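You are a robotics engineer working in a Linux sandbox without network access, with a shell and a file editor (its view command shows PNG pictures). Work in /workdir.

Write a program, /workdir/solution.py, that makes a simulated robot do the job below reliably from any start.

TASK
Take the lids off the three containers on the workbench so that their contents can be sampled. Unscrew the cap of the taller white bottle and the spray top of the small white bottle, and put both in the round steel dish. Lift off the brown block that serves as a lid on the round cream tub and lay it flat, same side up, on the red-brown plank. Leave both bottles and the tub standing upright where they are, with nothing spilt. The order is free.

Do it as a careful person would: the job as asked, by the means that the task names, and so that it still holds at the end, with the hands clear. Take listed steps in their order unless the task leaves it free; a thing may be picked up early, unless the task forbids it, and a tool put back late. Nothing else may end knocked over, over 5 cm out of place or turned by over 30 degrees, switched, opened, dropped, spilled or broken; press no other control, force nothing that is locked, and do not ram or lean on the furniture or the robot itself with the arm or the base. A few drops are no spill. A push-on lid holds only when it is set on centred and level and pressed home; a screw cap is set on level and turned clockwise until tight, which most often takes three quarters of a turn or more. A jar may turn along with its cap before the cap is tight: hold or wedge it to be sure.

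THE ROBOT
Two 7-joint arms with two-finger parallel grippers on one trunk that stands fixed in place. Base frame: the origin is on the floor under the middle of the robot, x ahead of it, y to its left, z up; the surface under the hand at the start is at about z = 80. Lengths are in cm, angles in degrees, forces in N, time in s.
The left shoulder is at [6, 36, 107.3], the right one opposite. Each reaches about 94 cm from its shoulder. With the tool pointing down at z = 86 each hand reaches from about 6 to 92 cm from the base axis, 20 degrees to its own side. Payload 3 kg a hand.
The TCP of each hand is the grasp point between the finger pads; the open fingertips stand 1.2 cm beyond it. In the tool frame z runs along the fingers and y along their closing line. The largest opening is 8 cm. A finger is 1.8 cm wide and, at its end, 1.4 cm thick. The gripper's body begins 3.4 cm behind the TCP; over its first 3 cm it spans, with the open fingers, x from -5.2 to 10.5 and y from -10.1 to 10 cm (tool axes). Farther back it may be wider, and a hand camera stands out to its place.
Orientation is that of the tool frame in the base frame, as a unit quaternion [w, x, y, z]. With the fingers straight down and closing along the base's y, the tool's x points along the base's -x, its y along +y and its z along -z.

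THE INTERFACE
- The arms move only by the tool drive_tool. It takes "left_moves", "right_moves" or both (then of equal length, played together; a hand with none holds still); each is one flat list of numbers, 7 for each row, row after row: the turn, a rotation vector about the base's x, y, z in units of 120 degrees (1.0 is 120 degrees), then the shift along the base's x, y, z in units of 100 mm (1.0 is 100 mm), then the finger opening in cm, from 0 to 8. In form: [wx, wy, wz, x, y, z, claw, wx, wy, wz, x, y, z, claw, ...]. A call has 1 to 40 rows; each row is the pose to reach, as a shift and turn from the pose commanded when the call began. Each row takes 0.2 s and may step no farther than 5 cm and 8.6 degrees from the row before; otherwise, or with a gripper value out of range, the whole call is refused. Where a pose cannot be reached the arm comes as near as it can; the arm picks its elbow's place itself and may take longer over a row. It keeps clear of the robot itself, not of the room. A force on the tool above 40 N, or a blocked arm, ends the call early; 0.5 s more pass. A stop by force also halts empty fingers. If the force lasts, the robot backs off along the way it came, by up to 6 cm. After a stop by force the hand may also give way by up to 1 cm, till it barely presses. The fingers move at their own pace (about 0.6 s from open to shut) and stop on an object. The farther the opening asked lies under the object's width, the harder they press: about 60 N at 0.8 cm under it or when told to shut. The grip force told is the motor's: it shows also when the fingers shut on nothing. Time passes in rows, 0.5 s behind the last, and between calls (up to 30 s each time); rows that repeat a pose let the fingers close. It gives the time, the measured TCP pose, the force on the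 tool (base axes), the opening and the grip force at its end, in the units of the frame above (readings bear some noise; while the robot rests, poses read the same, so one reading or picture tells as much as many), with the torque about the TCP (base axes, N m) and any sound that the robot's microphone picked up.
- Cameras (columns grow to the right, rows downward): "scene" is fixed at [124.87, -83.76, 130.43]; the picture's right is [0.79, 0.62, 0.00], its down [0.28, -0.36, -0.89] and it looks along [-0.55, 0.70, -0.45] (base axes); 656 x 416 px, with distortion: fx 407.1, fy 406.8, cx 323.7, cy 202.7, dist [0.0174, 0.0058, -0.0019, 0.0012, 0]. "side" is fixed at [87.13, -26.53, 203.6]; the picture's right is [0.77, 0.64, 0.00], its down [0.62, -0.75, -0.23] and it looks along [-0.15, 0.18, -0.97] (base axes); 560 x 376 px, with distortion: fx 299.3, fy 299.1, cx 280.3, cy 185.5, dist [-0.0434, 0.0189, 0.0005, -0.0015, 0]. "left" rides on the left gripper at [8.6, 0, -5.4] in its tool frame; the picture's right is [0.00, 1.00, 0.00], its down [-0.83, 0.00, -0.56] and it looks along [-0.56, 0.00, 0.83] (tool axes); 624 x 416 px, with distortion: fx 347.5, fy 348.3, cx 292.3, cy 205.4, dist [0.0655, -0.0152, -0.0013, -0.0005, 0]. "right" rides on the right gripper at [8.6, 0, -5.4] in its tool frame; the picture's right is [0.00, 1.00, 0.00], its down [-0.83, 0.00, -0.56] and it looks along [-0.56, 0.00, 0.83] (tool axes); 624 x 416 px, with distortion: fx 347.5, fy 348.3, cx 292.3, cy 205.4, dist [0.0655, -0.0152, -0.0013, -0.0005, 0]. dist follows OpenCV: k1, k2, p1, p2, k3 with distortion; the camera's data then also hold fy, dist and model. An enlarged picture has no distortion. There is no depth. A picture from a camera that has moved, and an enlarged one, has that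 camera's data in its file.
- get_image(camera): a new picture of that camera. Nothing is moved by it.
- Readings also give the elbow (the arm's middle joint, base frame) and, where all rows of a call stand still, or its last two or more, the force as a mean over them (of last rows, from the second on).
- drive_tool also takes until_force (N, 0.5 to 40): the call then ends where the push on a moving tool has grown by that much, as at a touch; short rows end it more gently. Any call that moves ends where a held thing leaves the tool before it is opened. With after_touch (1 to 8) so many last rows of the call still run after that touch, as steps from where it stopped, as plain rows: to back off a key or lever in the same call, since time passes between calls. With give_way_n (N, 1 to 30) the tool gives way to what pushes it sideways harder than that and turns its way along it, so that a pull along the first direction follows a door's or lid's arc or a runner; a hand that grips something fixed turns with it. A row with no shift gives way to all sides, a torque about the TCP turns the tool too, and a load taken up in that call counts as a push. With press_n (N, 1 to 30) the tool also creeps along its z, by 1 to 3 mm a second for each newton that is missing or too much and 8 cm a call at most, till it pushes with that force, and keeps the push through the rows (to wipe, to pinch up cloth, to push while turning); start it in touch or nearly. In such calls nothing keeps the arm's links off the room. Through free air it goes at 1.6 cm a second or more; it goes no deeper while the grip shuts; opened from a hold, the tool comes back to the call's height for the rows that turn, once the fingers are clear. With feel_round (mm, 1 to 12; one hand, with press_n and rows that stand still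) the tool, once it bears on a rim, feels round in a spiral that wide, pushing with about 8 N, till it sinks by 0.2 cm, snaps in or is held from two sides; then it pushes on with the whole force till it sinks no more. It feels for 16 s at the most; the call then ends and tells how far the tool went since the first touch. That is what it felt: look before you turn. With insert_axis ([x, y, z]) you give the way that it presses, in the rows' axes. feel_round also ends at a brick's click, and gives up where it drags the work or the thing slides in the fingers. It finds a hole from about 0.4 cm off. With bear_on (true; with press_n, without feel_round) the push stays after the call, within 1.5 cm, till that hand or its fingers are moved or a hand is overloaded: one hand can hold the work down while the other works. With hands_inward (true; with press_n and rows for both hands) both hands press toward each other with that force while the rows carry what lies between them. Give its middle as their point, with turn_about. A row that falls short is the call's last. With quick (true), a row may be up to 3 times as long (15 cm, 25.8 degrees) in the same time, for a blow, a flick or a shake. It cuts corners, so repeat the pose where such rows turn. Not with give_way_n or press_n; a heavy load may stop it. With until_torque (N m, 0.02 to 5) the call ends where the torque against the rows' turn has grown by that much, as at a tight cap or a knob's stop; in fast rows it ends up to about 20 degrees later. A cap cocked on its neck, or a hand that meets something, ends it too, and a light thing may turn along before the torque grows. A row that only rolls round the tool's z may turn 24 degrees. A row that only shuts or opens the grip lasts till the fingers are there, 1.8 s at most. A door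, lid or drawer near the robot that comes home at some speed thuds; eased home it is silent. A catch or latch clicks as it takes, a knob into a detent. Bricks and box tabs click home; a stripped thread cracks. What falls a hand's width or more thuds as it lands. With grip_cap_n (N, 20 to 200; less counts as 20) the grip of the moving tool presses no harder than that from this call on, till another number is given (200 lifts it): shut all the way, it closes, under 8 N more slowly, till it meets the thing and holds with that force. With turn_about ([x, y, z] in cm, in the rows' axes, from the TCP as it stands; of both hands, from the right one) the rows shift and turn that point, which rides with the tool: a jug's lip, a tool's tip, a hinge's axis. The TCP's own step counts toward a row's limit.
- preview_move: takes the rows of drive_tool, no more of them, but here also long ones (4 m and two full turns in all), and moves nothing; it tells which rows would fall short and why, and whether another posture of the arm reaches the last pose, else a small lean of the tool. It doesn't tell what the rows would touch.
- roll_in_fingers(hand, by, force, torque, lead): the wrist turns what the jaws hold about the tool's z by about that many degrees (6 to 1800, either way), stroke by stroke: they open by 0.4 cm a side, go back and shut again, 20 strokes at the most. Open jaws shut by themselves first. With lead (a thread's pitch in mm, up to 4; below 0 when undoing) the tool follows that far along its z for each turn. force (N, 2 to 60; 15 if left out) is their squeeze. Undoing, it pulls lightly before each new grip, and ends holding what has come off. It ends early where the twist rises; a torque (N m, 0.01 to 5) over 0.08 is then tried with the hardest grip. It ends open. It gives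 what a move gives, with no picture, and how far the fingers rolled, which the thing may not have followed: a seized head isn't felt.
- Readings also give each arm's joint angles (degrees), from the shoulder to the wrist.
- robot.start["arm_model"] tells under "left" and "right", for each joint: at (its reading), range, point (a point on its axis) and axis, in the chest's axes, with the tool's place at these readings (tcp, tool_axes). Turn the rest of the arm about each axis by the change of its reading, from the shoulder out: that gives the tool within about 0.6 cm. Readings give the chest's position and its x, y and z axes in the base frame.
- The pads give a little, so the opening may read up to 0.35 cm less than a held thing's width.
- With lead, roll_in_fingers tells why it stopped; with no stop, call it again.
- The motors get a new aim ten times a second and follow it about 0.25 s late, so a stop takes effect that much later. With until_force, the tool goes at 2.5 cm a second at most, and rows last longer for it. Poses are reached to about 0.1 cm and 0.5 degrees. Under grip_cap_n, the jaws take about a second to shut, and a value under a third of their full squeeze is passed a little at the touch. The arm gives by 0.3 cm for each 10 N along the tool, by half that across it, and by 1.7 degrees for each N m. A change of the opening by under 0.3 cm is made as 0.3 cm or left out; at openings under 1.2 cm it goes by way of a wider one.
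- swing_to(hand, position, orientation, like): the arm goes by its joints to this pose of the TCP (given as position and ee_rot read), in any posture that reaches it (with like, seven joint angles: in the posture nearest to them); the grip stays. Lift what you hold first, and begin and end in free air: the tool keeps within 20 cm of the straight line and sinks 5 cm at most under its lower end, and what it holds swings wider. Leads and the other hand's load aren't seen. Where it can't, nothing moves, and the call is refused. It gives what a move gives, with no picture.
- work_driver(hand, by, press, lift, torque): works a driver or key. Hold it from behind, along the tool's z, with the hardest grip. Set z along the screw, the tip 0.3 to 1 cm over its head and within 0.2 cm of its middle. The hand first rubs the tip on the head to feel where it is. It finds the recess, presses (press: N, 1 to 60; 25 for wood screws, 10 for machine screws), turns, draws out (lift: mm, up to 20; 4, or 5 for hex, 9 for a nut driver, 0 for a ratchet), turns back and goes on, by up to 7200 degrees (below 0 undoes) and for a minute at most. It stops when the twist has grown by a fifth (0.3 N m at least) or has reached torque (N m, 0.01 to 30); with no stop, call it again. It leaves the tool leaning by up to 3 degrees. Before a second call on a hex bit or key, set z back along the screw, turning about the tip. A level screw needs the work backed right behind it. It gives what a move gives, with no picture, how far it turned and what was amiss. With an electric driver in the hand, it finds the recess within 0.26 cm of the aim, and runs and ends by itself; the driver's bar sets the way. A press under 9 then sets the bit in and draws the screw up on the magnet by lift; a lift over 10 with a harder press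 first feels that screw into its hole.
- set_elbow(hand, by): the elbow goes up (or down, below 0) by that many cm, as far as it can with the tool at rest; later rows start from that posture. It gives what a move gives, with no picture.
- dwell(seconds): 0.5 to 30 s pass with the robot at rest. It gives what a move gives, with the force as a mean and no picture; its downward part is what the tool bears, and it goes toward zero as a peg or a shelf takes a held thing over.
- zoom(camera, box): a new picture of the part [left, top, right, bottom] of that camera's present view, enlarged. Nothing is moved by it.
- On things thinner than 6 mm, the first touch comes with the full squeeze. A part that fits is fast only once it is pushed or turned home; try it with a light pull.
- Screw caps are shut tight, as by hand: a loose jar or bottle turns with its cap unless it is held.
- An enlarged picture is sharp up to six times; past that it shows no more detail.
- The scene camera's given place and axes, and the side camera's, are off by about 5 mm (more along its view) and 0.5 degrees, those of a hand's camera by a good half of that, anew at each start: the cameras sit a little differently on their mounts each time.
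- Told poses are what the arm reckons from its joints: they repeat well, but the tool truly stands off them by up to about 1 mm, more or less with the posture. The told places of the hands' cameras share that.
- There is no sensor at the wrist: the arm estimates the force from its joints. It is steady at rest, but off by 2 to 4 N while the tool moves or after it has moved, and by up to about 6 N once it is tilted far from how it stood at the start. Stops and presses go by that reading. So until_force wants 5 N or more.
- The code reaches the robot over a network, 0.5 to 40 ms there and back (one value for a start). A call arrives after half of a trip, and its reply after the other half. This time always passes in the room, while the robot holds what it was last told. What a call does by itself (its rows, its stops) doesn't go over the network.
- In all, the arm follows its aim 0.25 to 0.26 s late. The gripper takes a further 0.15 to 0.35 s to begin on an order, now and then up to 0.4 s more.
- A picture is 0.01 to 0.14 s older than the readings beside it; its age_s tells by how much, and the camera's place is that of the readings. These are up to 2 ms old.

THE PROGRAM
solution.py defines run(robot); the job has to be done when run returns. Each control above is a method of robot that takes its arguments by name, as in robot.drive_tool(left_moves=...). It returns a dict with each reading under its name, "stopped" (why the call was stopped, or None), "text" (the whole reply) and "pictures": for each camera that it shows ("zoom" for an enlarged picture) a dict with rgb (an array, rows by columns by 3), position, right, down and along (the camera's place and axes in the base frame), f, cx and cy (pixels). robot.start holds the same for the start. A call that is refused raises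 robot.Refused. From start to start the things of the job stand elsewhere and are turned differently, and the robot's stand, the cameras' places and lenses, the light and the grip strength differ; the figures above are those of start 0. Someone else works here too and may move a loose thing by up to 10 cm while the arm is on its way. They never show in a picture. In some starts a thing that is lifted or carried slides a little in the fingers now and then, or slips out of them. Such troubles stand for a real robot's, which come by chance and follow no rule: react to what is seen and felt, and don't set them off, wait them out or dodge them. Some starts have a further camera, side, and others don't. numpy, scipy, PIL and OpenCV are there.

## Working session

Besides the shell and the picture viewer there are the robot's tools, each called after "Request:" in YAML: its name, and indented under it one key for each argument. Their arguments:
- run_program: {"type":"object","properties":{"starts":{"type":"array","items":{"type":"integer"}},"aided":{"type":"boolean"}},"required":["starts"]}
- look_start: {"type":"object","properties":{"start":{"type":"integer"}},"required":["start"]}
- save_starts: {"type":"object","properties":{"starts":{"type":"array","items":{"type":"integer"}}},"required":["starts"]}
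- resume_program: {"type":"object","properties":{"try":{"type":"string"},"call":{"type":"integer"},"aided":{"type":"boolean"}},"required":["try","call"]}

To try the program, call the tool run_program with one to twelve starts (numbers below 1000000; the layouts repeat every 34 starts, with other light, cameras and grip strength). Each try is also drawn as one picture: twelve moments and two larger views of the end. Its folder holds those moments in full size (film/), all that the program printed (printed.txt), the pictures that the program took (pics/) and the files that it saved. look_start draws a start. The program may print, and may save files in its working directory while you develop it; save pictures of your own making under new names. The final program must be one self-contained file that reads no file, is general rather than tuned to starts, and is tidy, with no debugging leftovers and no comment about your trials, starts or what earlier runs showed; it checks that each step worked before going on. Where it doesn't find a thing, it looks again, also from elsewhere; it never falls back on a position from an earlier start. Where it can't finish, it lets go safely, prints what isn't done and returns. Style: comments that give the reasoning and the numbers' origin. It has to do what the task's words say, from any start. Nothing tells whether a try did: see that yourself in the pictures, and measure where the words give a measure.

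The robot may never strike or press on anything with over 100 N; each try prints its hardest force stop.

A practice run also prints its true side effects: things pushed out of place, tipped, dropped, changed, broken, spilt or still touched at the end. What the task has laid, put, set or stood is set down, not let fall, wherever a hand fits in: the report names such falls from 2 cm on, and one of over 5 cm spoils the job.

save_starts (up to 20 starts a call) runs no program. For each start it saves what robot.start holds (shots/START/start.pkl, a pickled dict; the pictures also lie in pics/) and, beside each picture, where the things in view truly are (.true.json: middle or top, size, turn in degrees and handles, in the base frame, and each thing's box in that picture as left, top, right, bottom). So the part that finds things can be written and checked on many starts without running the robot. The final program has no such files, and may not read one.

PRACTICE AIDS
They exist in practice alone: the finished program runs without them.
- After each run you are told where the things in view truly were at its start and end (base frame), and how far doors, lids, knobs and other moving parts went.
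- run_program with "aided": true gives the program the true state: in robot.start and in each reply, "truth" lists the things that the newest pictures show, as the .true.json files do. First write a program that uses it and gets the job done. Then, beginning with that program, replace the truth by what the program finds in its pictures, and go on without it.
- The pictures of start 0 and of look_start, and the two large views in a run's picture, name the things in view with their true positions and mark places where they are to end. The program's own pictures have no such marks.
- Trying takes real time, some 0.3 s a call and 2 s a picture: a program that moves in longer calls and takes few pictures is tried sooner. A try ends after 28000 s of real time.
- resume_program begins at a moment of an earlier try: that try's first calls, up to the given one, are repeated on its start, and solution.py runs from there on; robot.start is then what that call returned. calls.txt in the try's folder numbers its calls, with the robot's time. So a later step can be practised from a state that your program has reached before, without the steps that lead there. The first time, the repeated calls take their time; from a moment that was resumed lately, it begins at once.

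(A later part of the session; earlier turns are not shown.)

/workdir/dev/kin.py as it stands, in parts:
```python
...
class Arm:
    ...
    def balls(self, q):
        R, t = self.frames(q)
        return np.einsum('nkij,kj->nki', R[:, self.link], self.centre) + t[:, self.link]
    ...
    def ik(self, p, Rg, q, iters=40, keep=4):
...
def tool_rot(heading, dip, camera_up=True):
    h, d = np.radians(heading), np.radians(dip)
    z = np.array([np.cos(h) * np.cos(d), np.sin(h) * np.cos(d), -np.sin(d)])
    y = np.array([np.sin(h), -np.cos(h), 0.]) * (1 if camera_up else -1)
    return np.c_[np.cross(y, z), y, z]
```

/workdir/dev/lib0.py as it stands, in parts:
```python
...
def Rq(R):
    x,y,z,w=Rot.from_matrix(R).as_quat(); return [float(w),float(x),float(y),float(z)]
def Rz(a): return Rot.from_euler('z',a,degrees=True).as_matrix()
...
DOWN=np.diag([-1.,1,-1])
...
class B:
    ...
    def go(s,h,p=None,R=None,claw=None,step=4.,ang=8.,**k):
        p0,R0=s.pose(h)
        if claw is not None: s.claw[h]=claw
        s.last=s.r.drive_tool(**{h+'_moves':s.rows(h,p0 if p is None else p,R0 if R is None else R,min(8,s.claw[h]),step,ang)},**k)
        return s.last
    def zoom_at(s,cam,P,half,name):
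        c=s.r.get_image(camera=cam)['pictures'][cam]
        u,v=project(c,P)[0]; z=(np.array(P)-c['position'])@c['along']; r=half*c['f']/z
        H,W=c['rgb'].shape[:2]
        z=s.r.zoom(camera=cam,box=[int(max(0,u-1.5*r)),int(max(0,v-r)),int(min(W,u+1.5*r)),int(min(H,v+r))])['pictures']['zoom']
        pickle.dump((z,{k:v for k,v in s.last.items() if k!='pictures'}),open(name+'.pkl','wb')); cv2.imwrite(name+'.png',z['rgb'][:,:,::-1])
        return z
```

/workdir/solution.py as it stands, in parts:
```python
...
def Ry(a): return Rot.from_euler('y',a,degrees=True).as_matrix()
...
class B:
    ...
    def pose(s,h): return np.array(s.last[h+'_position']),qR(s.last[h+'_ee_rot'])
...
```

Request:
run_program:
  starts: [0]
  aided: true

```text
start 0: the program ran to its end; ended at 39 s after 24 calls; force stops 0; side effects: none; picture: runs/004_start0/film.png
truly, at the start (base frame, cm): refill bottle middle [74.5, 32.3, 87.4], turned -115.0 degrees; steel parts dish middle [60.4, 53.2, 81.9], turned -151.0 degrees; small spray bottle middle [66.4, 24.0, 85.1], turned -83.0 degrees; sanding block middle [73.0, -5.0, 90.0], turned 90.0 degrees; hardwood plank middle [86.5, -34.0, 80.9], turned 161.0 degrees; spray button middle [66.4, 24.0, 91.5], slid to -0.0 (shut 0.0, open 0.4); bottle cap middle [74.5, 32.3, 94.3], turned -115.0 degrees; sprayer collar middle [66.4, 24.0, 89.8], turned -83.0 degrees; screw tub middle [73.0, -5.0, 84.3], turned 90.0 degrees
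truly, at the end (base frame, cm): refill bottle middle [74.9, 32.4, 87.4], turned -33.0 degrees; steel parts dish middle [60.4, 53.2, 81.9], turned -151.0 degrees; small spray bottle middle [66.9, 24.0, 85.1], turned 0.0 degrees; sanding block middle [73.0, -5.0, 90.0], turned 90.0 degrees; hardwood plank middle [86.5, -34.0, 80.9], turned 161.0 degrees; spray button middle [66.9, 24.0, 91.5], slid to -0.0 (shut 0.0, open 0.4); sprayer collar middle [66.9, 24.0, 89.8], turned 0.0 degrees; bottle cap middle [74.9, 32.4, 94.3], turned -33.0 degrees; screw tub middle [73.0, -5.0, 84.3], turned 90.0 degrees
truly, parts that move: spray button slides from 0 (shut) to 4 (open) mm: -0 at the start, -0 to 0.3 on the way, -0 at the end
est axes: [[1.0, 0.0, 0.0007], [0.0, 1.0, 0.0003], [-0.0007, -0.0003, 1.0]]
up None [74.53, 32.26, 106.42] [-0.9, 1.2, -1.0] [-0.22, -0.19, -0.1] 4.95 0.0 [([74.9, 32.4, 94.3], -33.0, 0), ([74.9, 32.4, 87.4], -33.0, 0)]
at None [66.4, 24.01, 89.98] [-1.3, 1.6, 0.2] [-0.21, -0.07, -0.07] 4.95 0.0 [([66.4, 24.0, 89.8], -83.0, 0), ([66.4, 24.0, 85.1], -83.0, 0)]
shut None [66.42, 24.0, 90.01] [-0.3, 0.7, -0.6] [-0.04, 0.03, -0.12] 2.36 60.1 [([66.4, 24.0, 89.8], -83.0, 0), ([66.4, 24.0, 85.1], -83.0, 0)]
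free None [66.38, 23.97, 89.99] [-1.7, 1.3, -0.5] [-0.1, -0.2, -0.06] 2.36 60.1 [([66.4, 24.0, 89.8], -63.0, 0), ([66.4, 24.0, 85.1], -63.0, 0)]
press 10 None [66.5, 23.97, 89.97] [-3.2, 2.3, 9.6] [-0.11, 0.04, -0.06] 2.36 59.8 [([66.5, 24.0, 89.8], -63.0, 0), ([66.5, 24.0, 85.1], -63.0, 0)]
turn 10 None [66.53, 24.02, 89.97] [-2.6, 1.0, 8.7] [0.26, 0.08, -0.13] 2.36 60.4 [([66.5, 24.0, 89.8], -42.0, 0), ([66.5, 24.0, 85.1], -42.0, 0)]
press 20 None [66.55, 24.02, 89.97] [-5.6, 0.8, 19.7] [0.3, 0.19, -0.11] 2.36 59.9 [([66.6, 24.0, 89.8], -42.0, 0), ([66.6, 24.0, 85.1], -42.0, 0)]
turn 20 None [66.72, 24.02, 89.96] [-1.8, 1.0, 20.9] [0.13, -0.05, -0.12] 2.36 60.4 [([66.7, 24.0, 89.8], -21.0, 0), ([66.7, 24.0, 85.1], -21.0, 0)]
press 30 None [66.74, 23.99, 89.95] [-3.3, 2.3, 29.7] [0.15, 0.05, -0.07] 2.36 60.0 [([66.8, 24.0, 89.8], -21.0, 0), ([66.8, 24.0, 85.1], -21.0, 0)]
turn 30 None [66.86, 23.99, 89.95] [-3.8, 1.3, 31.8] [0.17, -0.02, -0.15] 2.36 60.0 [([66.9, 24.0, 89.8], 0.0, 0), ([66.9, 24.0, 85.1], 0.0, 0)]
t: 36.3
left_position: [66.86, 23.99, 89.95]
left_ee_rot: [0.006, -0.323, 0.946, 0.0]
left_contact_force: [-3.8, 1.3, 31.8]
left_still pressing with: 30
left_wrist_torque: [0.17, -0.02, -0.15]
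left_finger_gap: 2.36
left_finger_force: 60.0
left_joint angles: [24.3, 25.2, -13.7, 111.8, 8.0, 43.3, 43.7]
left_elbow: [25.7, 29.29, 132.52]
right_position: [54.17, -17.14, 112.06]
right_ee_rot: [0.001, 0.001, 1.0, 0.0]
right_contact_force: [-2.7, 2.4, 1.3]
right_wrist_torque: [-0.4, -0.37, 0.2]
right_finger_gap: 7.99
right_finger_force: 0.0
right_joint angles: [15.1, -7.0, 6.0, 119.3, 0.8, 67.6, 20.8]
right_elbow: [9.9, -34.09, 139.7]
left joints allow a turn about the tool's z of: [290.0, -100.0]
chest position: [-0.06, -0.02, 107.3]
chest axes: [[1.0, 0.0001, 0.0007], [-0.0001, 1.0, 0.0002], [-0.0007, -0.0002, 1.0]]
up None [66.28, 24.05, 101.52] [-0.8, 0.9, -0.2] [0.02, -0.15, -0.27] 4.97 0.0 [([66.9, 24.0, 89.8], 0.0, 0), ([66.9, 24.0, 85.1], 0.0, 0)]
```

```bash
cd /workdir; cat dev/lib0.py dev/kin.py > dev/base.py; cat >> dev/base.py <<'E'
def tr(r,*names):
    T={t['name']:t for t in r['truth']}
    return [(T[n]['centre'],T[n].get('yaw'),T[n].get('tilt')) if n in T else None for n in names]
def best_q(a,P,R):
    rng=np.random.default_rng(0)
    q0=rng.uniform(a.range[:,0],a.range[:,1],(150,7))*.8; q0[:,0]*=.6; q0[:,1]=abs(q0[:,1]); q0[:,2]*=.6
    q,ok=a.ik(np.array(P),R,q0); q=q[ok]
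    low=(a.balls(q)[:,:,2]-a.radius)[:,a.link<7].min(1)-80
    mar=np.minimum(q-a.range[:,0],a.range[:,1]-q).min(1)
    return q[np.argmax(np.minimum(low,5)*5+np.minimum(mar,30)-abs(q[:,0])*.05)]
def short(r,h): return f"{h[0]} {r['stopped']} p{r[h+'_position']} F{r[h+'_contact_force']} T{r[h+'_wrist_torque']} g{r[h+'_finger_gap']} {r[h+'_finger_force']}"
E
cat dev/base.py > solution.py; cat >> solution.py <<'E'
def run(robot):
    b=B(robot); A=Arm(robot.start,'right')
    T={t['name']:t for t in robot.start['truth']}
    capn,bn='bottle cap','refill bottle'
    C=np.array(T[capn]['centre']); H=np.r_[C[:2],85.9]; R=tool_rot(0,0)
    b.go('left',[62,35,120],DOWN)
    q=best_q(A,H,R); pre=H-3*R[:,2]+[0,0,20]; qp,_=A.ik(pre,R,q); print(q.round(),qp.round())
    b.last=robot.swing_to(hand='right',position=list(pre),orientation=Rq(R),like=[float(v) for v in qp[0]]); print(b.last['text'][:100],b.last['right_joint angles'])
    b.go('right',H-3*R[:,2],R,step=3); print(short(b.last,'right'),b.last['right_joint angles'])
    robot.get_image(camera='right')
    b.go('right',H,R,step=1); b.go('right',H,R,0,grip_cap_n=40); print(short(b.last,'right'),b.last['right_joint angles'],tr(b.last,bn))
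    robot.get_image(camera='right')
    P=C+[0,0,.2]
    b.go('left',P+[0,0,12],Rz(-60)@DOWN,5); robot.get_image(camera='left')
    b.go('left',P,Rz(-60)@DOWN,5,step=2); print(short(b.last,'left'),b.last['left_joint angles'])
    b.zoom_at('scene',P,15,'z0')
    print(robot.preview_move(left_moves=sum([[0,0,10*i/120,0,0,0,5] for i in range(1,25)],[]))['text'])
    print(robot.preview_move(left_moves=sum([[0,0,-10*i/120,0,0,0,5] for i in range(1,10)],[]))['text'])
    b.go('left',P,None,0); print(short(b.last,'left'),short(b.last,'right'),tr(b.last,capn,bn))
    for i in range(12):
        b.last=robot.drive_tool(left_moves=[0,0,5/120,0,0,0,0, 0,0,10/120,0,0,0,0]); print(short(b.last,'left'),b.last['right_wrist_torque'],tr(b.last,capn,bn))
    b.zoom_at('scene',P,15,'z1')
E
```

```text
(no output)
```

Request:
run_program:
  starts: [14]
  aided: true

```text
start 14: the program ran to its end; ended at 27 s after 29 calls; force stops 0; side effects: refill bottle is still touched; refill bottle/cap is still touched; picture: runs/005_start14/film.png
truly, at the start (base frame, cm): refill bottle middle [57.8, 2.2, 87.4], turned 146.0 degrees; steel parts dish middle [56.7, 37.4, 81.9], turned 177.0 degrees; small spray bottle middle [56.1, 16.8, 85.1], turned -119.0 degrees; sanding block middle [73.0, -5.0, 90.0], turned 90.0 degrees; hardwood plank middle [82.5, -40.8, 80.9], turned -3.0 degrees; spray button middle [56.1, 16.8, 91.5], slid to -0.0 (shut 0.0, open 0.4); sprayer collar middle [56.1, 16.8, 89.8], turned -119.0 degrees; bottle cap middle [57.8, 2.2, 94.3], turned 146.0 degrees; screw tub middle [73.0, -5.0, 84.3], turned 90.0 degrees
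truly, at the end (base frame, cm): refill bottle middle [57.8, 2.2, 87.4], turned 146.0 degrees; steel parts dish middle [56.7, 37.4, 81.9], turned 177.0 degrees; small spray bottle middle [56.1, 16.8, 85.1], turned -119.0 degrees; sanding block middle [73.0, -5.0, 90.0], turned 90.0 degrees; hardwood plank middle [82.5, -40.8, 80.9], turned -3.0 degrees; bottle cap middle [57.8, 2.2, 94.5], turned -94.0 degrees; spray button middle [56.1, 16.8, 91.5], slid to -0.0 (shut 0.0, open 0.4); sprayer collar middle [56.1, 16.8, 89.8], turned -119.0 degrees; screw tub middle [73.0, -5.0, 84.3], turned 90.0 degrees
truly, parts that move: spray button slides from 0 (shut) to 4 (open) mm: -0 at the start, -0 to -0 on the way, -0 at the end
]
l None p[57.75, 2.1, 94.5] F[1.7, 0.3, 0.7] T[-0.12, 0.21, 0.09] g4.99 0.1 [20.6, 20.7, 13.6, 110.7, -6.3, 49.2, -22.5]
left hand would fall short: row 18, 19, 20, 21, 22, 23, 24 (row 18: the arm would meet the other arm; short by 0.0 cm and 11.0 degrees; another posture of the arm reaches the last pose)
every row is in reach
l None p[57.89, 2.18, 94.51] F[2.0, 0.1, 3.7] T[-0.16, 0.16, 0.08] g2.73 54.0 r None p[57.84, 2.23, 85.87] F[-2.5, 0.3, -1.7] T[0.28, -0.28, -0.04] g4.81 33.1 [([57.8, 2.2, 94.4], 146.0, 0), ([57.8, 2.2, 87.4], 146.0, 0)]
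l None p[57.9, 2.2, 94.52] F[2.1, 0.9, 4.4] T[-0.06, 0.19, -0.68] g2.73 53.7 [0.35, -0.23, 0.48] [([57.8, 2.2, 94.4], 155.0, 0), ([57.8, 2.3, 87.4], 147.0, 0)]
l None p[57.92, 2.19, 94.53] F[1.3, 0.0, 2.1] T[-0.17, 0.05, -0.27] g2.73 53.7 [0.31, -0.17, 0.25] [([57.8, 2.2, 94.4], 165.0, 0), ([57.8, 2.2, 87.4], 146.0, 0)]
l None p[57.91, 2.18, 94.54] F[0.7, -2.0, 1.3] T[0.19, -0.16, -0.03] g2.73 55.1 [0.31, -0.34, -0.04] [([57.8, 2.2, 94.4], 175.0, 0), ([57.8, 2.2, 87.4], 146.0, 0)]
l None p[57.91, 2.19, 94.55] F[1.9, -0.6, 1.3] T[0.11, 0.04, 0.06] g2.73 54.0 [0.35, -0.31, -0.03] [([57.8, 2.2, 94.4], -174.0, 0), ([57.8, 2.2, 87.4], 146.0, 0)]
l None p[57.9, 2.2, 94.58] F[2.1, -0.8, 2.1] T[0.12, 0.0, -0.07] g2.73 54.0 [0.34, -0.31, -0.02] [([57.8, 2.2, 94.4], -165.0, 0), ([57.8, 2.2, 87.4], 146.0, 0)]
l None p[57.91, 2.23, 94.58] F[2.9, 1.4, 2.3] T[-0.13, 0.16, -0.04] g2.73 53.9 [0.27, -0.31, -0.03] [([57.8, 2.2, 94.4], -154.0, 0), ([57.8, 2.2, 87.4], 146.0, 0)]
l None p[57.88, 2.21, 94.6] F[3.9, -0.2, 2.7] T[-0.04, 0.14, 0.08] g2.73 54.2 [0.33, -0.29, -0.11] [([57.8, 2.2, 94.4], -144.0, 0), ([57.8, 2.2, 87.4], 146.0, 0)]
l None p[57.91, 2.24, 94.61] F[1.4, -0.3, 3.4] T[-0.04, -0.11, 0.02] g2.73 53.8 [0.39, -0.15, 0.05] [([57.8, 2.2, 94.4], -134.0, 0), ([57.8, 2.2, 87.4], 146.0, 0)]
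l None p[57.92, 2.25, 94.62] F[2.5, -0.5, 4.5] T[0.02, 0.25, -0.1] g2.73 53.8 [0.33, -0.16, 0.09] [([57.8, 2.2, 94.5], -124.0, 0), ([57.8, 2.2, 87.4], 146.0, 0)]
l None p[57.9, 2.23, 94.63] F[3.0, 1.4, 4.9] T[0.11, 0.18, -0.02] g2.73 54.1 [0.45, -0.1, 0.1] [([57.8, 2.2, 94.5], -114.0, 0), ([57.8, 2.2, 87.4], 146.0, 0)]
l None p[57.87, 2.24, 94.62] F[0.6, 2.3, 4.4] T[-0.23, -0.11, -0.07] g2.73 54.1 [0.36, -0.12, 0.09] [([57.8, 2.2, 94.5], -104.0, 0), ([57.8, 2.2, 87.4], 146.0, 0)]
l None p[57.89, 2.24, 94.63] F[0.0, 1.2, 5.0] T[-0.2, -0.08, -0.07] g2.73 54.1 [0.37, -0.04, 0.13] [([57.8, 2.2, 94.5], -94.0, 0), ([57.8, 2.2, 87.4], 146.0, 0)]
```

```bash
cd /workdir/runs/005_start14; head -12 printed.txt | cut -c1-250; cat calls.txt | cut -c1-100 | head -32; cat > /workdir/dev/hs.py <<'E'
import sys,cv2,numpy as np
nc=int(sys.argv[1]); a=[cv2.resize(cv2.imread(f),(624,416)) for f in sys.argv[2:]]
while len(a)%nc: a.append(np.zeros_like(a[0]))
cv2.imwrite('/workdir/dev/v.png',np.vstack([np.hstack(a[i:i+nc]) for i in range(0,len(a),nc)]))
E
python3 /workdir/dev/hs.py 3 z0.png z1.png $(ls pics/*_right.png | tail -2) $(ls pics/*_left.png | tail -1) film/11*
```

```text
[  39.   38.   10.  122. -132.   80.  -19.] [[  38.    8.   13.  132. -123.   67.  -34.]]
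t: 5.0
left_position: [62.01, 34.98, 119.99]
left_ee_rot: [0.001, 0.0, 1.0, 0.0]
left_contact_force: [36.3, 8.3, 13.9, 132.2, -123.9, 67.0, -33.7]
r None p[54.86, 2.19, 85.87] F[-0.6, 0.0, -0.6] T[0.09, -0.11, -0.11] g8.0 0.0 [39.7, 36.7, 12.2, 125.4, -130.2, 83.5, -18.4]
r None p[57.77, 2.21, 85.9] F[-1.4, 0.7, -1.6] T[0.27, -0.21, -0.14] g5.21 0.0 [38.3, 38.0, 10.6, 121.9, -132.8, 80.1, -19.4] [([57.8, 2.2, 87.4], 146.0, 0)]
l None p[57.75, 2.1, 94.5] F[1.7, 0.3, 0.7] T[-0.12, 0.21, 0.09] g4.99 0.1 [20.6, 20.7, 13.6, 110.7, -6.3, 49.2, -22.5]
left hand would fall short: row 18, 19, 20, 21, 22, 23, 24 (row 18: the arm would meet the other arm; short by 0.0 cm and 11.0 degrees; another posture of the arm reaches the last pose)
every row is in reach
l None p[57.89, 2.18, 94.51] F[2.0, 0.1, 3.7] T[-0.16, 0.16, 0.08] g2.73 54.0 r None p[57.84, 2.23, 85.87] F[-2.5, 0.3, -1.7] T[0.28, -0.28, -0.04] g4.81 33.1 [([57.8, 2.2, 94.4], 146.0, 0), ([57.8, 2.2, 87.4], 146.0, 0)]
l None p[57.9, 2.2, 94.52] F[2.1, 0.9, 4.4] T[-0.06, 0.19, -0.68] g2.73 53.7 [0.35, -0.23, 0.48] [([57.8, 2.2, 94.4], 155.0, 0), ([57.8, 2.3, 87.4], 147.0, 0)]
1 1.3 s drive_tool
2 5.0 s swing_to
3 7.0 s drive_tool
4 7.0 s get_image
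5 8.1 s drive_tool
6 9.3 s drive_tool
7 9.3 s get_image
8 12.4 s drive_tool
9 12.4 s get_image
10 15.0 s drive_tool
11 15.1 s get_image
12 15.1 s zoom
13 15.1 s preview_move
14 15.1 s preview_move
15 16.3 s drive_tool
16 17.2 s drive_tool
17 18.1 s drive_tool
18 19.0 s drive_tool
19 19.9 s drive_tool
20 20.8 s drive_tool
21 21.7 s drive_tool
22 22.6 s drive_tool
23 23.6 s drive_tool
24 24.5 s drive_tool
25 25.5 s drive_tool
26 26.4 s drive_tool
27 27.3 s drive_tool
28 27.3 s get_image
29 27.3 s zoom
```

View /workdir/dev/v.png

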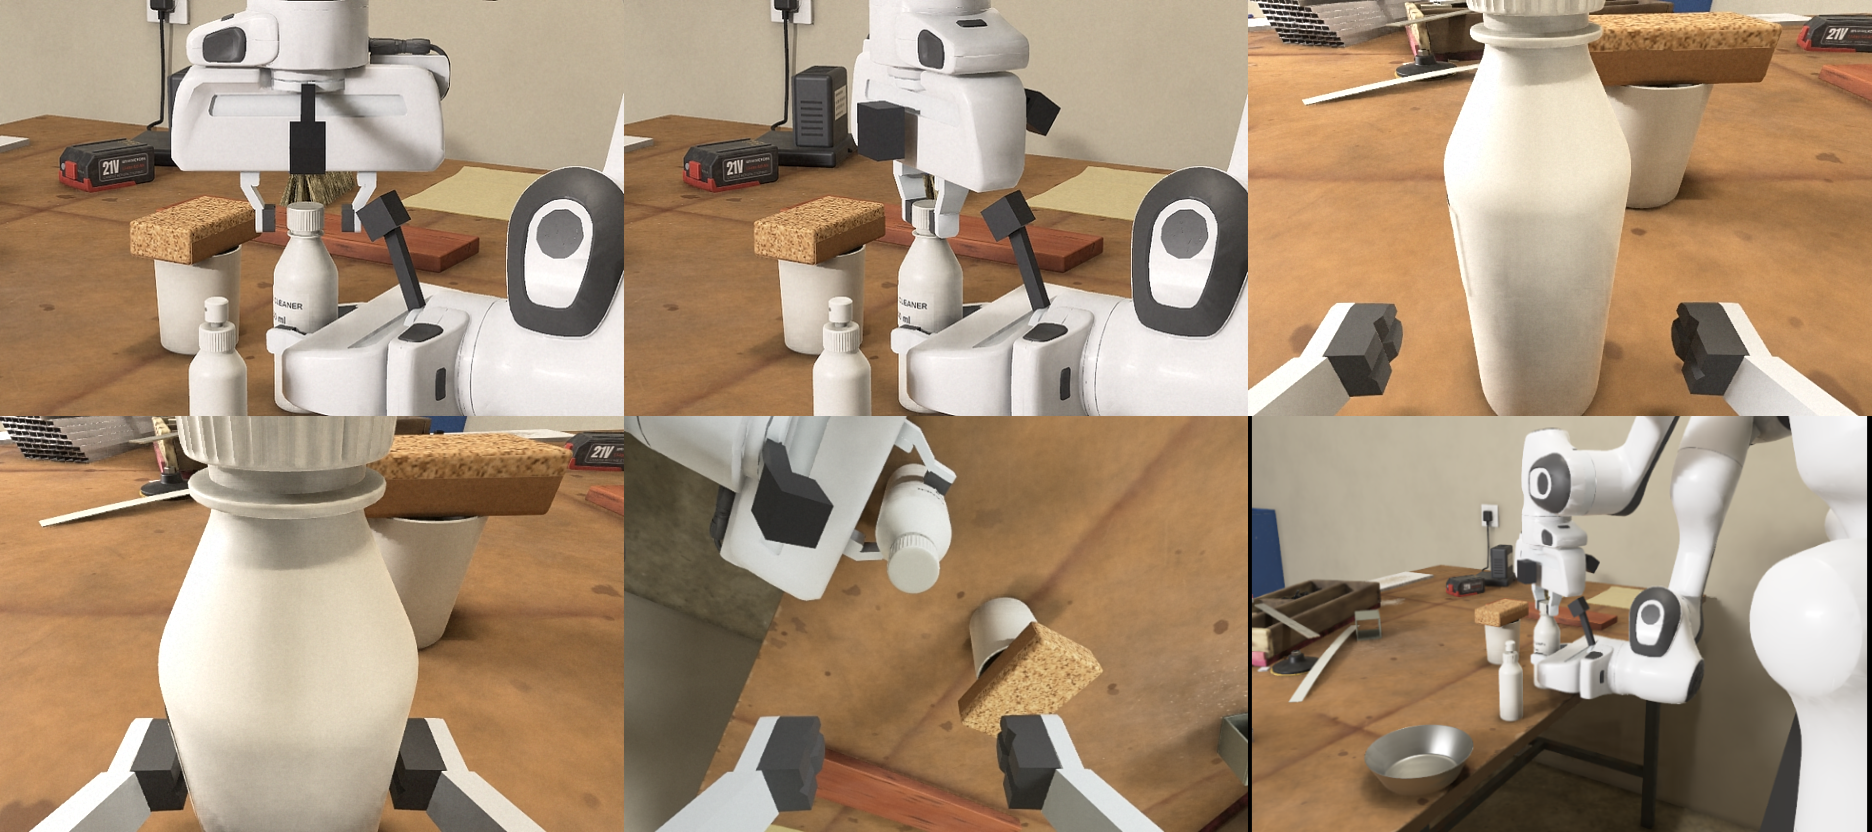

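```bash
cd /workdir; cat dev/base.py > solution.py; cat >> solution.py <<'E'
def run(robot):
    b=B(robot)
    capn,bn='bottle cap','refill bottle'
    p,R=b.pose('right'); b.go('right',p,R,8); b.go('right',p-3*R[:,2],R,8); b.go('right',p-6*R[:,2]+[0,0,5],R,8); b.go('right',[45,-30,100],R,8)
    for k in range(8):
        b.go('left',None,None,3.8)
        b.last=robot.drive_tool(left_moves=sum([[0,0,-20*i/120,0,0,0,3.8] for i in range(1,7)],[]))
        b.last=robot.drive_tool(left_moves=[0,0,0,0,0,0,0]); print('grip',short(b.last,'left'),tr(b.last,capn,bn))
        b.last=robot.drive_tool(left_moves=sum([[0,0,10*i/120,0,0,0.01*i/12,0] for i in range(1,13)],[])); print('turn',short(b.last,'left'),tr(b.last,capn,bn))
        b.last=robot.drive_tool(left_moves=[0,0,0,0,0,.03,0]); print('pull',short(b.last,'left'),tr(b.last,capn,bn))
        b.zoom_at('scene',b.pose('left')[0],5,'z%d'%k)
        t=tr(b.last,capn,bn)
        if t[1][0][2]<87.45: break
        b.last=robot.drive_tool(left_moves=[0,0,0,0,0,-.03,0])
    b.last=robot.drive_tool(left_moves=[0,0,0,0,0,.3,0]); print('pull',short(b.last,'left'),tr(b.last,capn,bn))
    b.zoom_at('scene',b.pose('left')[0],5,'zz'); robot.get_image(camera='left')
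E
```

```text
(no output)
```

Request:
resume_program:
  try: "runs/005_start14"
  call: 27
  aided: true

```text
start 14: the program ran to its end; ended at 100 s after 71 calls; force stops 0; side effects: refill bottle was pushed out of place; refill bottle/cap is still touched; picture: runs/006_start14/film.png
truly, at the start (base frame, cm): refill bottle middle [57.8, 2.2, 87.4], turned 146.0 degrees; steel parts dish middle [56.7, 37.4, 81.9], turned 177.0 degrees; small spray bottle middle [56.1, 16.8, 85.1], turned -119.0 degrees; sanding block middle [73.0, -5.0, 90.0], turned 90.0 degrees; hardwood plank middle [82.5, -40.8, 80.9], turned -3.0 degrees; spray button middle [56.1, 16.8, 91.5], slid to -0.0 (shut 0.0, open 0.4); sprayer collar middle [56.1, 16.8, 89.8], turned -119.0 degrees; bottle cap middle [57.8, 2.2, 94.3], turned 146.0 degrees; screw tub middle [73.0, -5.0, 84.3], turned 90.0 degrees
truly, at the end (base frame, cm): refill bottle middle [58.1, 2.7, 90.4], turned 17.0 degrees; steel parts dish middle [56.7, 37.4, 81.9], turned 177.0 degrees; small spray bottle middle [56.1, 16.8, 85.1], turned -119.0 degrees; sanding block middle [73.0, -5.0, 90.0], turned 90.0 degrees; hardwood plank middle [82.5, -40.8, 80.9], turned -3.0 degrees; bottle cap middle [58.1, 2.7, 97.5], turned 148.0 degrees; spray button middle [56.1, 16.8, 91.5], slid to -0.0 (shut 0.0, open 0.4); sprayer collar middle [56.1, 16.8, 89.8], turned -119.0 degrees; screw tub middle [73.0, -5.0, 84.3], turned 90.0 degrees
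truly, parts that move: spray button slides from 0 (shut) to 4 (open) mm: -0 at the start, -0 to -0 on the way, -0 at the end
 0)]
pull l None p[57.88, 2.24, 95.02] F[1.1, 0.8, -3.3] T[-0.15, 0.16, -0.13] g2.71 53.5 [([57.8, 2.2, 94.9], -93.0, 0), ([57.8, 2.3, 87.8], 146.0, 0)]
grip l None p[57.89, 2.19, 94.77] F[2.1, -0.8, 2.2] T[0.11, 0.22, -0.03] g2.66 53.8 [([57.8, 2.3, 94.5], -93.0, 0), ([57.8, 2.3, 87.4], 146.0, 0)]
turn l None p[57.91, 2.24, 94.81] F[0.9, -0.4, -0.5] T[0.03, 0.1, 0.01] g2.66 54.0 [([57.8, 2.1, 94.5], 27.0, 0), ([57.8, 2.1, 87.4], -96.0, 0)]
pull l None p[57.9, 2.22, 95.13] F[0.1, -0.3, -2.7] T[0.05, 0.04, -0.15] g2.66 54.3 [([57.8, 2.1, 94.8], 26.0, 0), ([57.8, 2.1, 87.8], -96.0, 0)]
grip l None p[57.86, 2.17, 94.91] F[-0.9, 0.0, -0.7] T[0.1, -0.17, -0.02] g2.67 54.0 [([57.8, 2.1, 94.5], 26.0, 0), ([57.8, 2.1, 87.4], -96.0, 0)]
turn l None p[57.86, 2.28, 94.92] F[0.8, 0.2, 0.2] T[-0.16, 0.11, 0.05] g2.67 54.0 [([57.9, 2.3, 94.5], 147.0, 0), ([57.9, 2.3, 87.4], 21.0, 0)]
pull l None p[57.87, 2.25, 95.15] F[1.1, -0.4, -1.9] T[-0.09, 0.14, -0.12] g2.67 54.0 [([57.8, 2.3, 94.8], 147.0, 1), ([57.9, 2.3, 87.7], 21.0, 0)]
grip l None p[57.82, 2.27, 94.96] F[0.5, -0.4, -0.4] T[-0.08, 0.08, -0.06] g2.66 53.9 [([57.8, 2.2, 94.5], 147.0, 1), ([57.9, 2.2, 87.4], 21.0, 1)]
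turn l None p[57.87, 2.22, 95.02] F[0.0, -1.5, -1.0] T[0.11, 0.02, 0.0] g2.64 53.9 [([57.9, 2.3, 94.6], -93.0, 1), ([57.8, 2.3, 87.5], 140.0, 1)]
pull l None p[57.89, 2.21, 95.3] F[0.7, -1.7, -3.3] T[0.13, 0.11, -0.07] g2.64 53.8 [([57.9, 2.3, 94.8], -93.0, 1), ([57.8, 2.3, 87.8], 140.0, 1)]
grip l None p[57.9, 2.22, 95.09] F[0.5, -0.8, -0.5] T[0.1, 0.01, 0.06] g2.66 54.1 [([57.8, 2.4, 94.5], -93.0, 0), ([57.7, 2.4, 87.4], 140.0, 0)]
turn l None p[57.89, 2.23, 95.14] F[-0.9, -0.2, -0.8] T[-0.03, -0.12, 0.01] g2.66 53.8 [([57.8, 2.0, 94.5], 27.0, 1), ([57.8, 2.0, 87.4], -102.0, 1)]
pull l None p[57.9, 2.26, 95.39] F[-0.1, 0.0, -3.1] T[-0.02, -0.07, -0.1] g2.66 53.8 [([57.8, 2.1, 94.8], 27.0, 1), ([57.8, 2.0, 87.7], -102.0, 1)]
grip l None p[57.88, 2.2, 95.14] F[-0.4, 0.4, 0.5] T[-0.25, -0.03, 0.05] g2.66 54.0 [([58.1, 1.7, 94.5], 28.0, 0), ([58.1, 1.8, 87.4], -101.0, 0)]
turn l None p[57.83, 2.25, 95.2] F[0.2, -1.7, -0.5] T[0.06, -0.02, 0.01] g2.66 53.9 [([58.1, 2.7, 94.6], 148.0, 0), ([58.0, 2.7, 87.5], 18.0, 0)]
pull l None p[57.87, 2.24, 95.56] F[0.5, -1.8, -1.9] T[0.18, 0.08, -0.1] g2.77 0.1 [([58.1, 2.7, 94.5], 148.0, 0), ([58.1, 2.6, 87.4], 17.0, 0)]
pull l None p[57.87, 2.25, 98.5] F[0.2, -0.1, -3.1] T[-0.1, -0.02, -0.05] g2.66 54.0 [([58.1, 2.7, 97.4], 148.0, 0), ([58.1, 2.7, 90.4], 17.0, 0)]
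```

```bash
cd /workdir; ls dev runs; head -4 runs/006_start14/printed.txt | cut -c1-220
cat dev/base.py > solution.py; cat >> solution.py <<'E'
def run(robot):
    b=B(robot)
    capn,bn='bottle cap','refill bottle'
    p,R=b.pose('right'); b.go('right',p,R,8); b.go('right',p-3*R[:,2],R,8); b.go('right',p-6*R[:,2]+[0,0,5],R,8); b.go('right',[45,-30,100],R,8)
    for k,F in enumerate((5,10,15,20,25,25,25,25)):
        b.go('left',None,None,3.8)
        b.last=robot.drive_tool(left_moves=sum([[0,0,-20*i/120,0,0,0,3.8] for i in range(1,7)],[]))
        b.last=robot.drive_tool(left_moves=[0,0,0,0,0,0,0]); print('grip',short(b.last,'left'),tr(b.last,capn,bn))
        b.last=robot.drive_tool(left_moves=[0,0,0,0,0,0,0]*4+sum([[0,0,10*i/120,0,0,0,0] for i in range(1,13)],[]),press_n=F); print('turn',F,short(b.last,'left'),tr(b.last,capn,bn))
        b.zoom_at('scene',b.pose('left')[0],5,'z%d'%k)
    b.last=robot.drive_tool(left_moves=[0,0,0,0,0,.1,0]); print('pull',short(b.last,'left'),tr(b.last,capn,bn))
    b.zoom_at('scene',b.pose('left')[0],5,'zz'); robot.get_image(camera='left')
E
```

```text
dev:
base.py
grid.py
hs.py
kin.py
lib0.py
m_left.png
m_scene.png
m_side.png
mont.py
t1.py
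tab.py
v.png

runs:
003_start1
004_start0
005_start14
006_start14
grip l None p[57.83, 2.23, 94.49] F[0.8, 0.0, -0.1] T[0.04, -0.04, 0.0] g2.75 54.0 [([57.8, 2.2, 94.5], -94.0, 0), ([57.8, 2.2, 87.4], 146.0, 0)]
turn l None p[57.86, 2.24, 94.55] F[0.9, 0.4, 0.2] T[-0.06, 0.1, -0.08] g2.75 53.7 [([57.8, 2.2, 94.5], 26.0, 0), ([57.8, 2.2, 87.4], -94.0, 0)]
pull l None p[57.86, 2.22, 94.78] F[0.1, -0.2, -3.3] T[0.06, -0.03, -0.2] g2.75 54.0 [([57.8, 2.2, 94.8], 26.0, 0), ([57.8, 2.2, 87.7], -94.0, 0)]
grip l None p[57.85, 2.25, 94.54] F[0.4, -0.3, -1.7] T[-0.07, 0.04, -0.09] g2.75 54.2 [([57.8, 2.2, 94.5], 26.0, 0), ([57.8, 2.2, 87.4], -94.0, 0)]
```

Request:
resume_program:
  try: "runs/005_start14"
  call: 27
  aided: true

```text
start 14: the program ran to its end; ended at 99 s after 56 calls; force stops 1, the hardest at 50 N; side effects: refill bottle is still touched; picture: runs/007_start14/film.png
truly, at the start (base frame, cm): refill bottle middle [57.8, 2.2, 87.4], turned 146.0 degrees; steel parts dish middle [56.7, 37.4, 81.9], turned 177.0 degrees; small spray bottle middle [56.1, 16.8, 85.1], turned -119.0 degrees; sanding block middle [73.0, -5.0, 90.0], turned 90.0 degrees; hardwood plank middle [82.5, -40.8, 80.9], turned -3.0 degrees; spray button middle [56.1, 16.8, 91.5], slid to -0.0 (shut 0.0, open 0.4); sprayer collar middle [56.1, 16.8, 89.8], turned -119.0 degrees; bottle cap middle [57.8, 2.2, 94.3], turned 146.0 degrees; screw tub middle [73.0, -5.0, 84.3], turned 90.0 degrees
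truly, at the end (base frame, cm): refill bottle middle [58.7, 2.2, 87.4], turned 175.0 degrees; steel parts dish middle [56.7, 37.4, 81.9], turned 177.0 degrees; small spray bottle middle [56.1, 16.8, 85.1], turned -119.0 degrees; sanding block middle [73.0, -5.0, 90.0], turned 90.0 degrees; hardwood plank middle [82.5, -40.8, 80.9], turned -3.0 degrees; bottle cap middle [58.6, 2.3, 94.7], turned 119.0 degrees; spray button middle [56.1, 16.8, 91.5], slid to -0.0 (shut 0.0, open 0.4); sprayer collar middle [56.1, 16.8, 89.8], turned -119.0 degrees; screw tub middle [73.0, -5.0, 84.3], turned 90.0 degrees
truly, parts that move: spray button slides from 0 (shut) to 4 (open) mm: -0 at the start, -0 to -0 on the way, -0 at the end
.9, 2.19, 94.59] F[-1.5, -0.3, 1.4] T[0.06, -0.16, -0.09] g2.75 54.2 [([57.9, 2.2, 94.6], 26.0, 0), ([57.9, 2.2, 87.4], -166.0, 0)]
grip l None p[57.88, 2.19, 94.34] F[1.5, -0.1, -0.4] T[-0.11, 0.1, -0.09] g2.75 54.0 [([57.9, 2.2, 94.6], 26.0, 0), ([57.9, 2.2, 87.4], -166.0, 0)]
turn 10 l None p[57.97, 2.1, 94.44] F[1.2, -0.1, 10.6] T[0.0, 0.1, 0.04] g2.75 54.3 [([57.9, 2.1, 94.7], 146.0, 0), ([58.0, 2.1, 87.4], -160.0, 0)]
grip l None p[57.91, 2.21, 93.88] F[-0.4, 2.1, 2.4] T[-0.17, -0.12, 0.1] g2.68 54.0 [([58.0, 2.0, 94.7], 145.0, 0), ([57.9, 2.0, 87.4], -162.0, 0)]
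turn 15 l None p[57.98, 2.1, 93.84] F[-0.2, 0.6, 14.9] T[-0.14, 0.01, 0.0] g2.68 53.9 [([58.0, 2.3, 94.7], -95.0, 0), ([58.0, 2.3, 87.4], -47.0, 0)]
grip l None p[57.85, 2.22, 93.03] F[2.0, 0.9, 0.3] T[-0.05, 0.18, -0.02] g3.25 54.1 [([57.8, 2.1, 94.7], -94.0, 1), ([57.9, 2.2, 87.4], -46.0, 1)]
turn 20 l None p[58.08, 2.08, 93.13] F[0.4, -0.9, 22.1] T[0.09, 0.22, -0.09] g3.15 53.8 [([58.1, 2.1, 94.7], 26.0, 0), ([58.1, 2.1, 87.4], 74.0, 0)]
grip l None p[57.9, 2.17, 92.42] F[0.3, -0.3, 7.1] T[0.13, 0.13, 0.02] g3.72 47.9 [([57.9, 2.1, 94.7], -63.0, 0), ([57.9, 2.1, 87.4], -15.0, 0)]
turn 25 l None p[58.09, 2.09, 92.54] F[-1.1, 2.6, 25.1] T[0.18, 0.5, -0.1] g3.64 44.3 [([58.1, 2.1, 94.6], 56.0, 0), ([58.1, 2.1, 87.4], 104.0, 0)]
grip l None p[58.07, 2.12, 92.17] F[1.5, 1.8, 18.3] T[-0.15, 0.02, -0.06] g3.92 52.3 [([58.1, 2.0, 94.7], -65.0, 0), ([58.1, 2.0, 87.4], -14.0, 0)]
turn 25 l None p[58.19, 2.17, 92.28] F[1.7, 3.0, 26.4] T[0.42, 0.32, -0.08] g3.85 48.8 [([58.2, 2.3, 94.7], 54.0, 0), ([58.2, 2.2, 87.4], 105.0, 0)]
grip l None p[58.31, 2.09, 92.41] F[1.2, -0.3, 1.6] T[0.0, 0.18, 0.01] g3.74 49.8 [([58.3, 2.2, 94.7], 43.0, 0), ([58.4, 2.2, 87.4], 94.0, 0)]
turn 25 l stopped in row 11 (left hand): the force on the tool passed its limit at 50 N (the readings are from after the stop); the commanded pose is now the measured one p[58.61, 2.12, 92.52] F[0.9, -0.8, 2.7] T[0.19, 0.06, -0.11] g3.67 46.4 [([58.6, 2.2, 94.7], 95.0, 0), ([58.5, 2.2, 87.4], 146.0, 0)]
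grip l None p[58.6, 2.03, 92.55] F[0.3, 1.4, 2.4] T[-0.22, 0.01, -0.04] g3.7 48.7 [([58.7, 2.0, 94.6], -6.0, 0), ([58.7, 2.0, 87.4], 48.0, 0)]
turn 25 l None p[58.76, 2.05, 92.99] F[1.0, 0.5, 24.2] T[-0.03, 0.12, -0.18] g3.29 50.3 [([58.7, 2.2, 94.6], 119.0, 0), ([58.7, 2.2, 87.4], 175.0, 0)]
pull l None p[58.68, 2.09, 93.01] F[3.7, -0.3, 6.0] T[-0.08, 0.2, -0.06] g3.29 50.6 [([58.6, 2.3, 94.7], 119.0, 0), ([58.7, 2.2, 87.4], 175.0, 0)]
```

```bash
cd /workdir
cat dev/base.py > solution.py; cat >> solution.py <<'E'
def run(robot):
    b=B(robot); A=Arm(robot.start,'right')
    T={t['name']:t for t in robot.start['truth']}
    capn,bn='sprayer collar','small spray bottle'
    C=np.array(T[capn]['centre']); H=np.r_[C[:2],85.8]; R=tool_rot(0,0)
    b.go('left',[65,35,122],Rz(-90)@DOWN);b.go('left',[65,35,122],Rz(-179)@DOWN)
    q=best_q(A,H,R); pre=H-3*R[:,2]+[0,0,16]; qp,_=A.ik(pre,R,q); print(q.round(),qp.round())
    b.last=robot.swing_to(hand='right',position=list(pre),orientation=Rq(R),like=[float(v) for v in qp[0]])
    b.go('right',H-3*R[:,2],R,step=3); print(short(b.last,'right'),b.last['right_joint angles'])
    robot.get_image(camera='right')
    b.go('right',H,R,step=1); b.go('right',H,R,0,grip_cap_n=40); print(short(b.last,'right'),b.last['right_joint angles'],tr(b.last,bn))
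    robot.get_image(camera='right')
    P=C+[0,0,.2]
    b.go('left',P+[0,0,12],None,4); robot.get_image(camera='left')
    p0,R0=b.pose('left')
    for cam in(180,0):
      for tilt in (0,10,20,30):
        out=[]
        for yaw in range(-70,71,10):
            Rt=Rz(yaw)@Ry(tilt)@Rz(cam-1)@DOWN
            rows=[]
            seq=[(p0,Rz(-90+yaw/2)@DOWN)] if cam==0 else []
            for p,Rr in seq+[(P+[0,0,12],Rt),(P,Rt)]:
                rows+=list(Rot.from_matrix(Rr@R0.T).as_rotvec(degrees=True)/120)+list((p-p0)/10)+[3.5]
            t=robot.preview_move(left_moves=[float(v) for v in rows])['text']
            out.append('ok' if 'every row' in t else t.split('(')[1].split(':')[1][:45].replace('the arm would meet the other arm','X').split(';')[0]+t.split('short by')[1][:5])
        print(cam,tilt,out)
E
```

```text
(no output)
```

Request:
run_program:
  starts: [14]
  aided: true

```text
start 14: the program ran to its end; ended at 16 s after 130 calls; force stops 0; side effects: spray bottle is still touched; picture: runs/008_start14/film.png
truly, at the start (base frame, cm): refill bottle middle [57.8, 2.2, 87.4], turned 146.0 degrees; steel parts dish middle [56.7, 37.4, 81.9], turned 177.0 degrees; small spray bottle middle [56.1, 16.8, 85.1], turned -119.0 degrees; sanding block middle [73.0, -5.0, 90.0], turned 90.0 degrees; hardwood plank middle [82.5, -40.8, 80.9], turned -3.0 degrees; spray button middle [56.1, 16.8, 91.5], slid to -0.0 (shut 0.0, open 0.4); sprayer collar middle [56.1, 16.8, 89.8], turned -119.0 degrees; bottle cap middle [57.8, 2.2, 94.3], turned 146.0 degrees; screw tub middle [73.0, -5.0, 84.3], turned 90.0 degrees
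truly, at the end (base frame, cm): refill bottle middle [57.8, 2.2, 87.4], turned 146.0 degrees; steel parts dish middle [56.7, 37.4, 81.9], turned 177.0 degrees; small spray bottle middle [56.1, 16.8, 85.1], turned -119.0 degrees; sanding block middle [73.0, -5.0, 90.0], turned 90.0 degrees; hardwood plank middle [82.5, -40.8, 80.9], turned -3.0 degrees; sprayer collar middle [56.1, 16.8, 89.8], turned -119.0 degrees; spray button middle [56.1, 16.8, 91.5], slid to -0.0 (shut 0.0, open 0.4); bottle cap middle [57.8, 2.2, 94.3], turned 146.0 degrees; screw tub middle [73.0, -5.0, 84.3], turned 90.0 degrees
truly, parts that move: spray button slides from 0 (shut) to 4 (open) mm: -0 at the start, -0 to -0 on the way, -0 at the end
[  72.   51.  -16.   98. -109.   66.  -25.] [[  76.   29.  -18.  109. -107.   65.  -37.]]
r None p[53.18, 16.69, 85.82] F[-0.8, -0.5, -0.4] T[0.18, -0.09, 0.01] g8.0 0.1 [73.1, 48.7, -13.5, 101.4, -108.3, 69.1, -24.9]
r None p[56.11, 16.79, 85.79] F[-2.1, 0.5, -0.4] T[0.21, -0.05, -0.11] g5.21 0.1 [70.8, 50.6, -14.3, 97.7, -109.6, 66.5, -25.7] [([56.1, 16.8, 85.1], -119.0, 0)]
180 0 ['ok', 'ok', 'ok', 'ok', 'ok', 'ok', 'ok', 'ok', 'ok', 'ok', 'ok', 'ok', 'ok', 'ok', 'ok']
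180 10 ['ok', 'ok', 'ok', 'ok', 'ok', 'ok', 'ok', 'ok', 'ok', 'ok', 'ok', 'ok', 'ok', 'ok', 'ok']
180 20 ['ok', 'ok', 'ok', 'ok', 'ok', 'ok', 'ok', 'ok', 'ok', 'ok', 'ok', 'ok', 'ok', 'ok', 'ok']
180 30 ['ok', 'ok', 'ok', 'ok', 'ok', 'ok', 'ok', 'ok', 'ok', 'ok', 'ok', 'ok', 'ok', 'ok', 'ok']
0 0 ['ok', 'ok', 'ok', 'ok', 'ok', 'ok', 'ok', 'ok', ' joint 2, 7 at its end  0.1 ', ' joint 2, 7 at its end  0.0 ', ' joint 2, 7 at its end  0.2 ', ' joint 2, 7 at its end  0.2 ', ' joint 2, 7 at its end  0.0 ', ' joint 2, 7 at its end  0.2 ', ' joint 2, 7 at its end  0.1 ']
0 10 ['ok', 'ok', 'ok', 'ok', 'ok', 'ok', 'ok', 'ok', ' joint 2, 7 at its end  0.1 ', ' joint 2, 7 at its end  0.1 ', ' joint 2, 7 at its end  0.1 ', ' joint 2, 7 at its end  0.2 ', ' joint 2, 7 at its end  0.2 ', ' joint 2, 7 at its end  0.1 ', ' joint 2, 7 at its end  0.2 ']
0 20 ['ok', 'ok', 'ok', 'ok', 'ok', 'ok', 'ok', 'ok', ' joint 2, 7 at its end  0.1 ', ' joint 2, 7 at its end  0.1 ', ' joint 2, 7 at its end  0.1 ', ' joint 2, 7 at its end  0.1 ', ' joint 2, 7 at its end  0.1 ', ' joint 2, 7 at its end  0.2 ', ' joint 2, 7 at its end  0.2 ']
0 30 ['ok', 'ok', 'ok', 'ok', 'ok', 'ok', 'ok', 'ok', ' joint 2, 7 at its end  0.1 ', ' joint 2, 7 at its end  0.1 ', ' joint 2, 7 at its end  0.1 ', ' joint 2, 7 at its end  0.1 ', ' joint 2, 7 at its end  0.1 ', ' joint 2, 7 at its end  0.1 ', ' joint 2, 7 at its end  0.2 ']
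```

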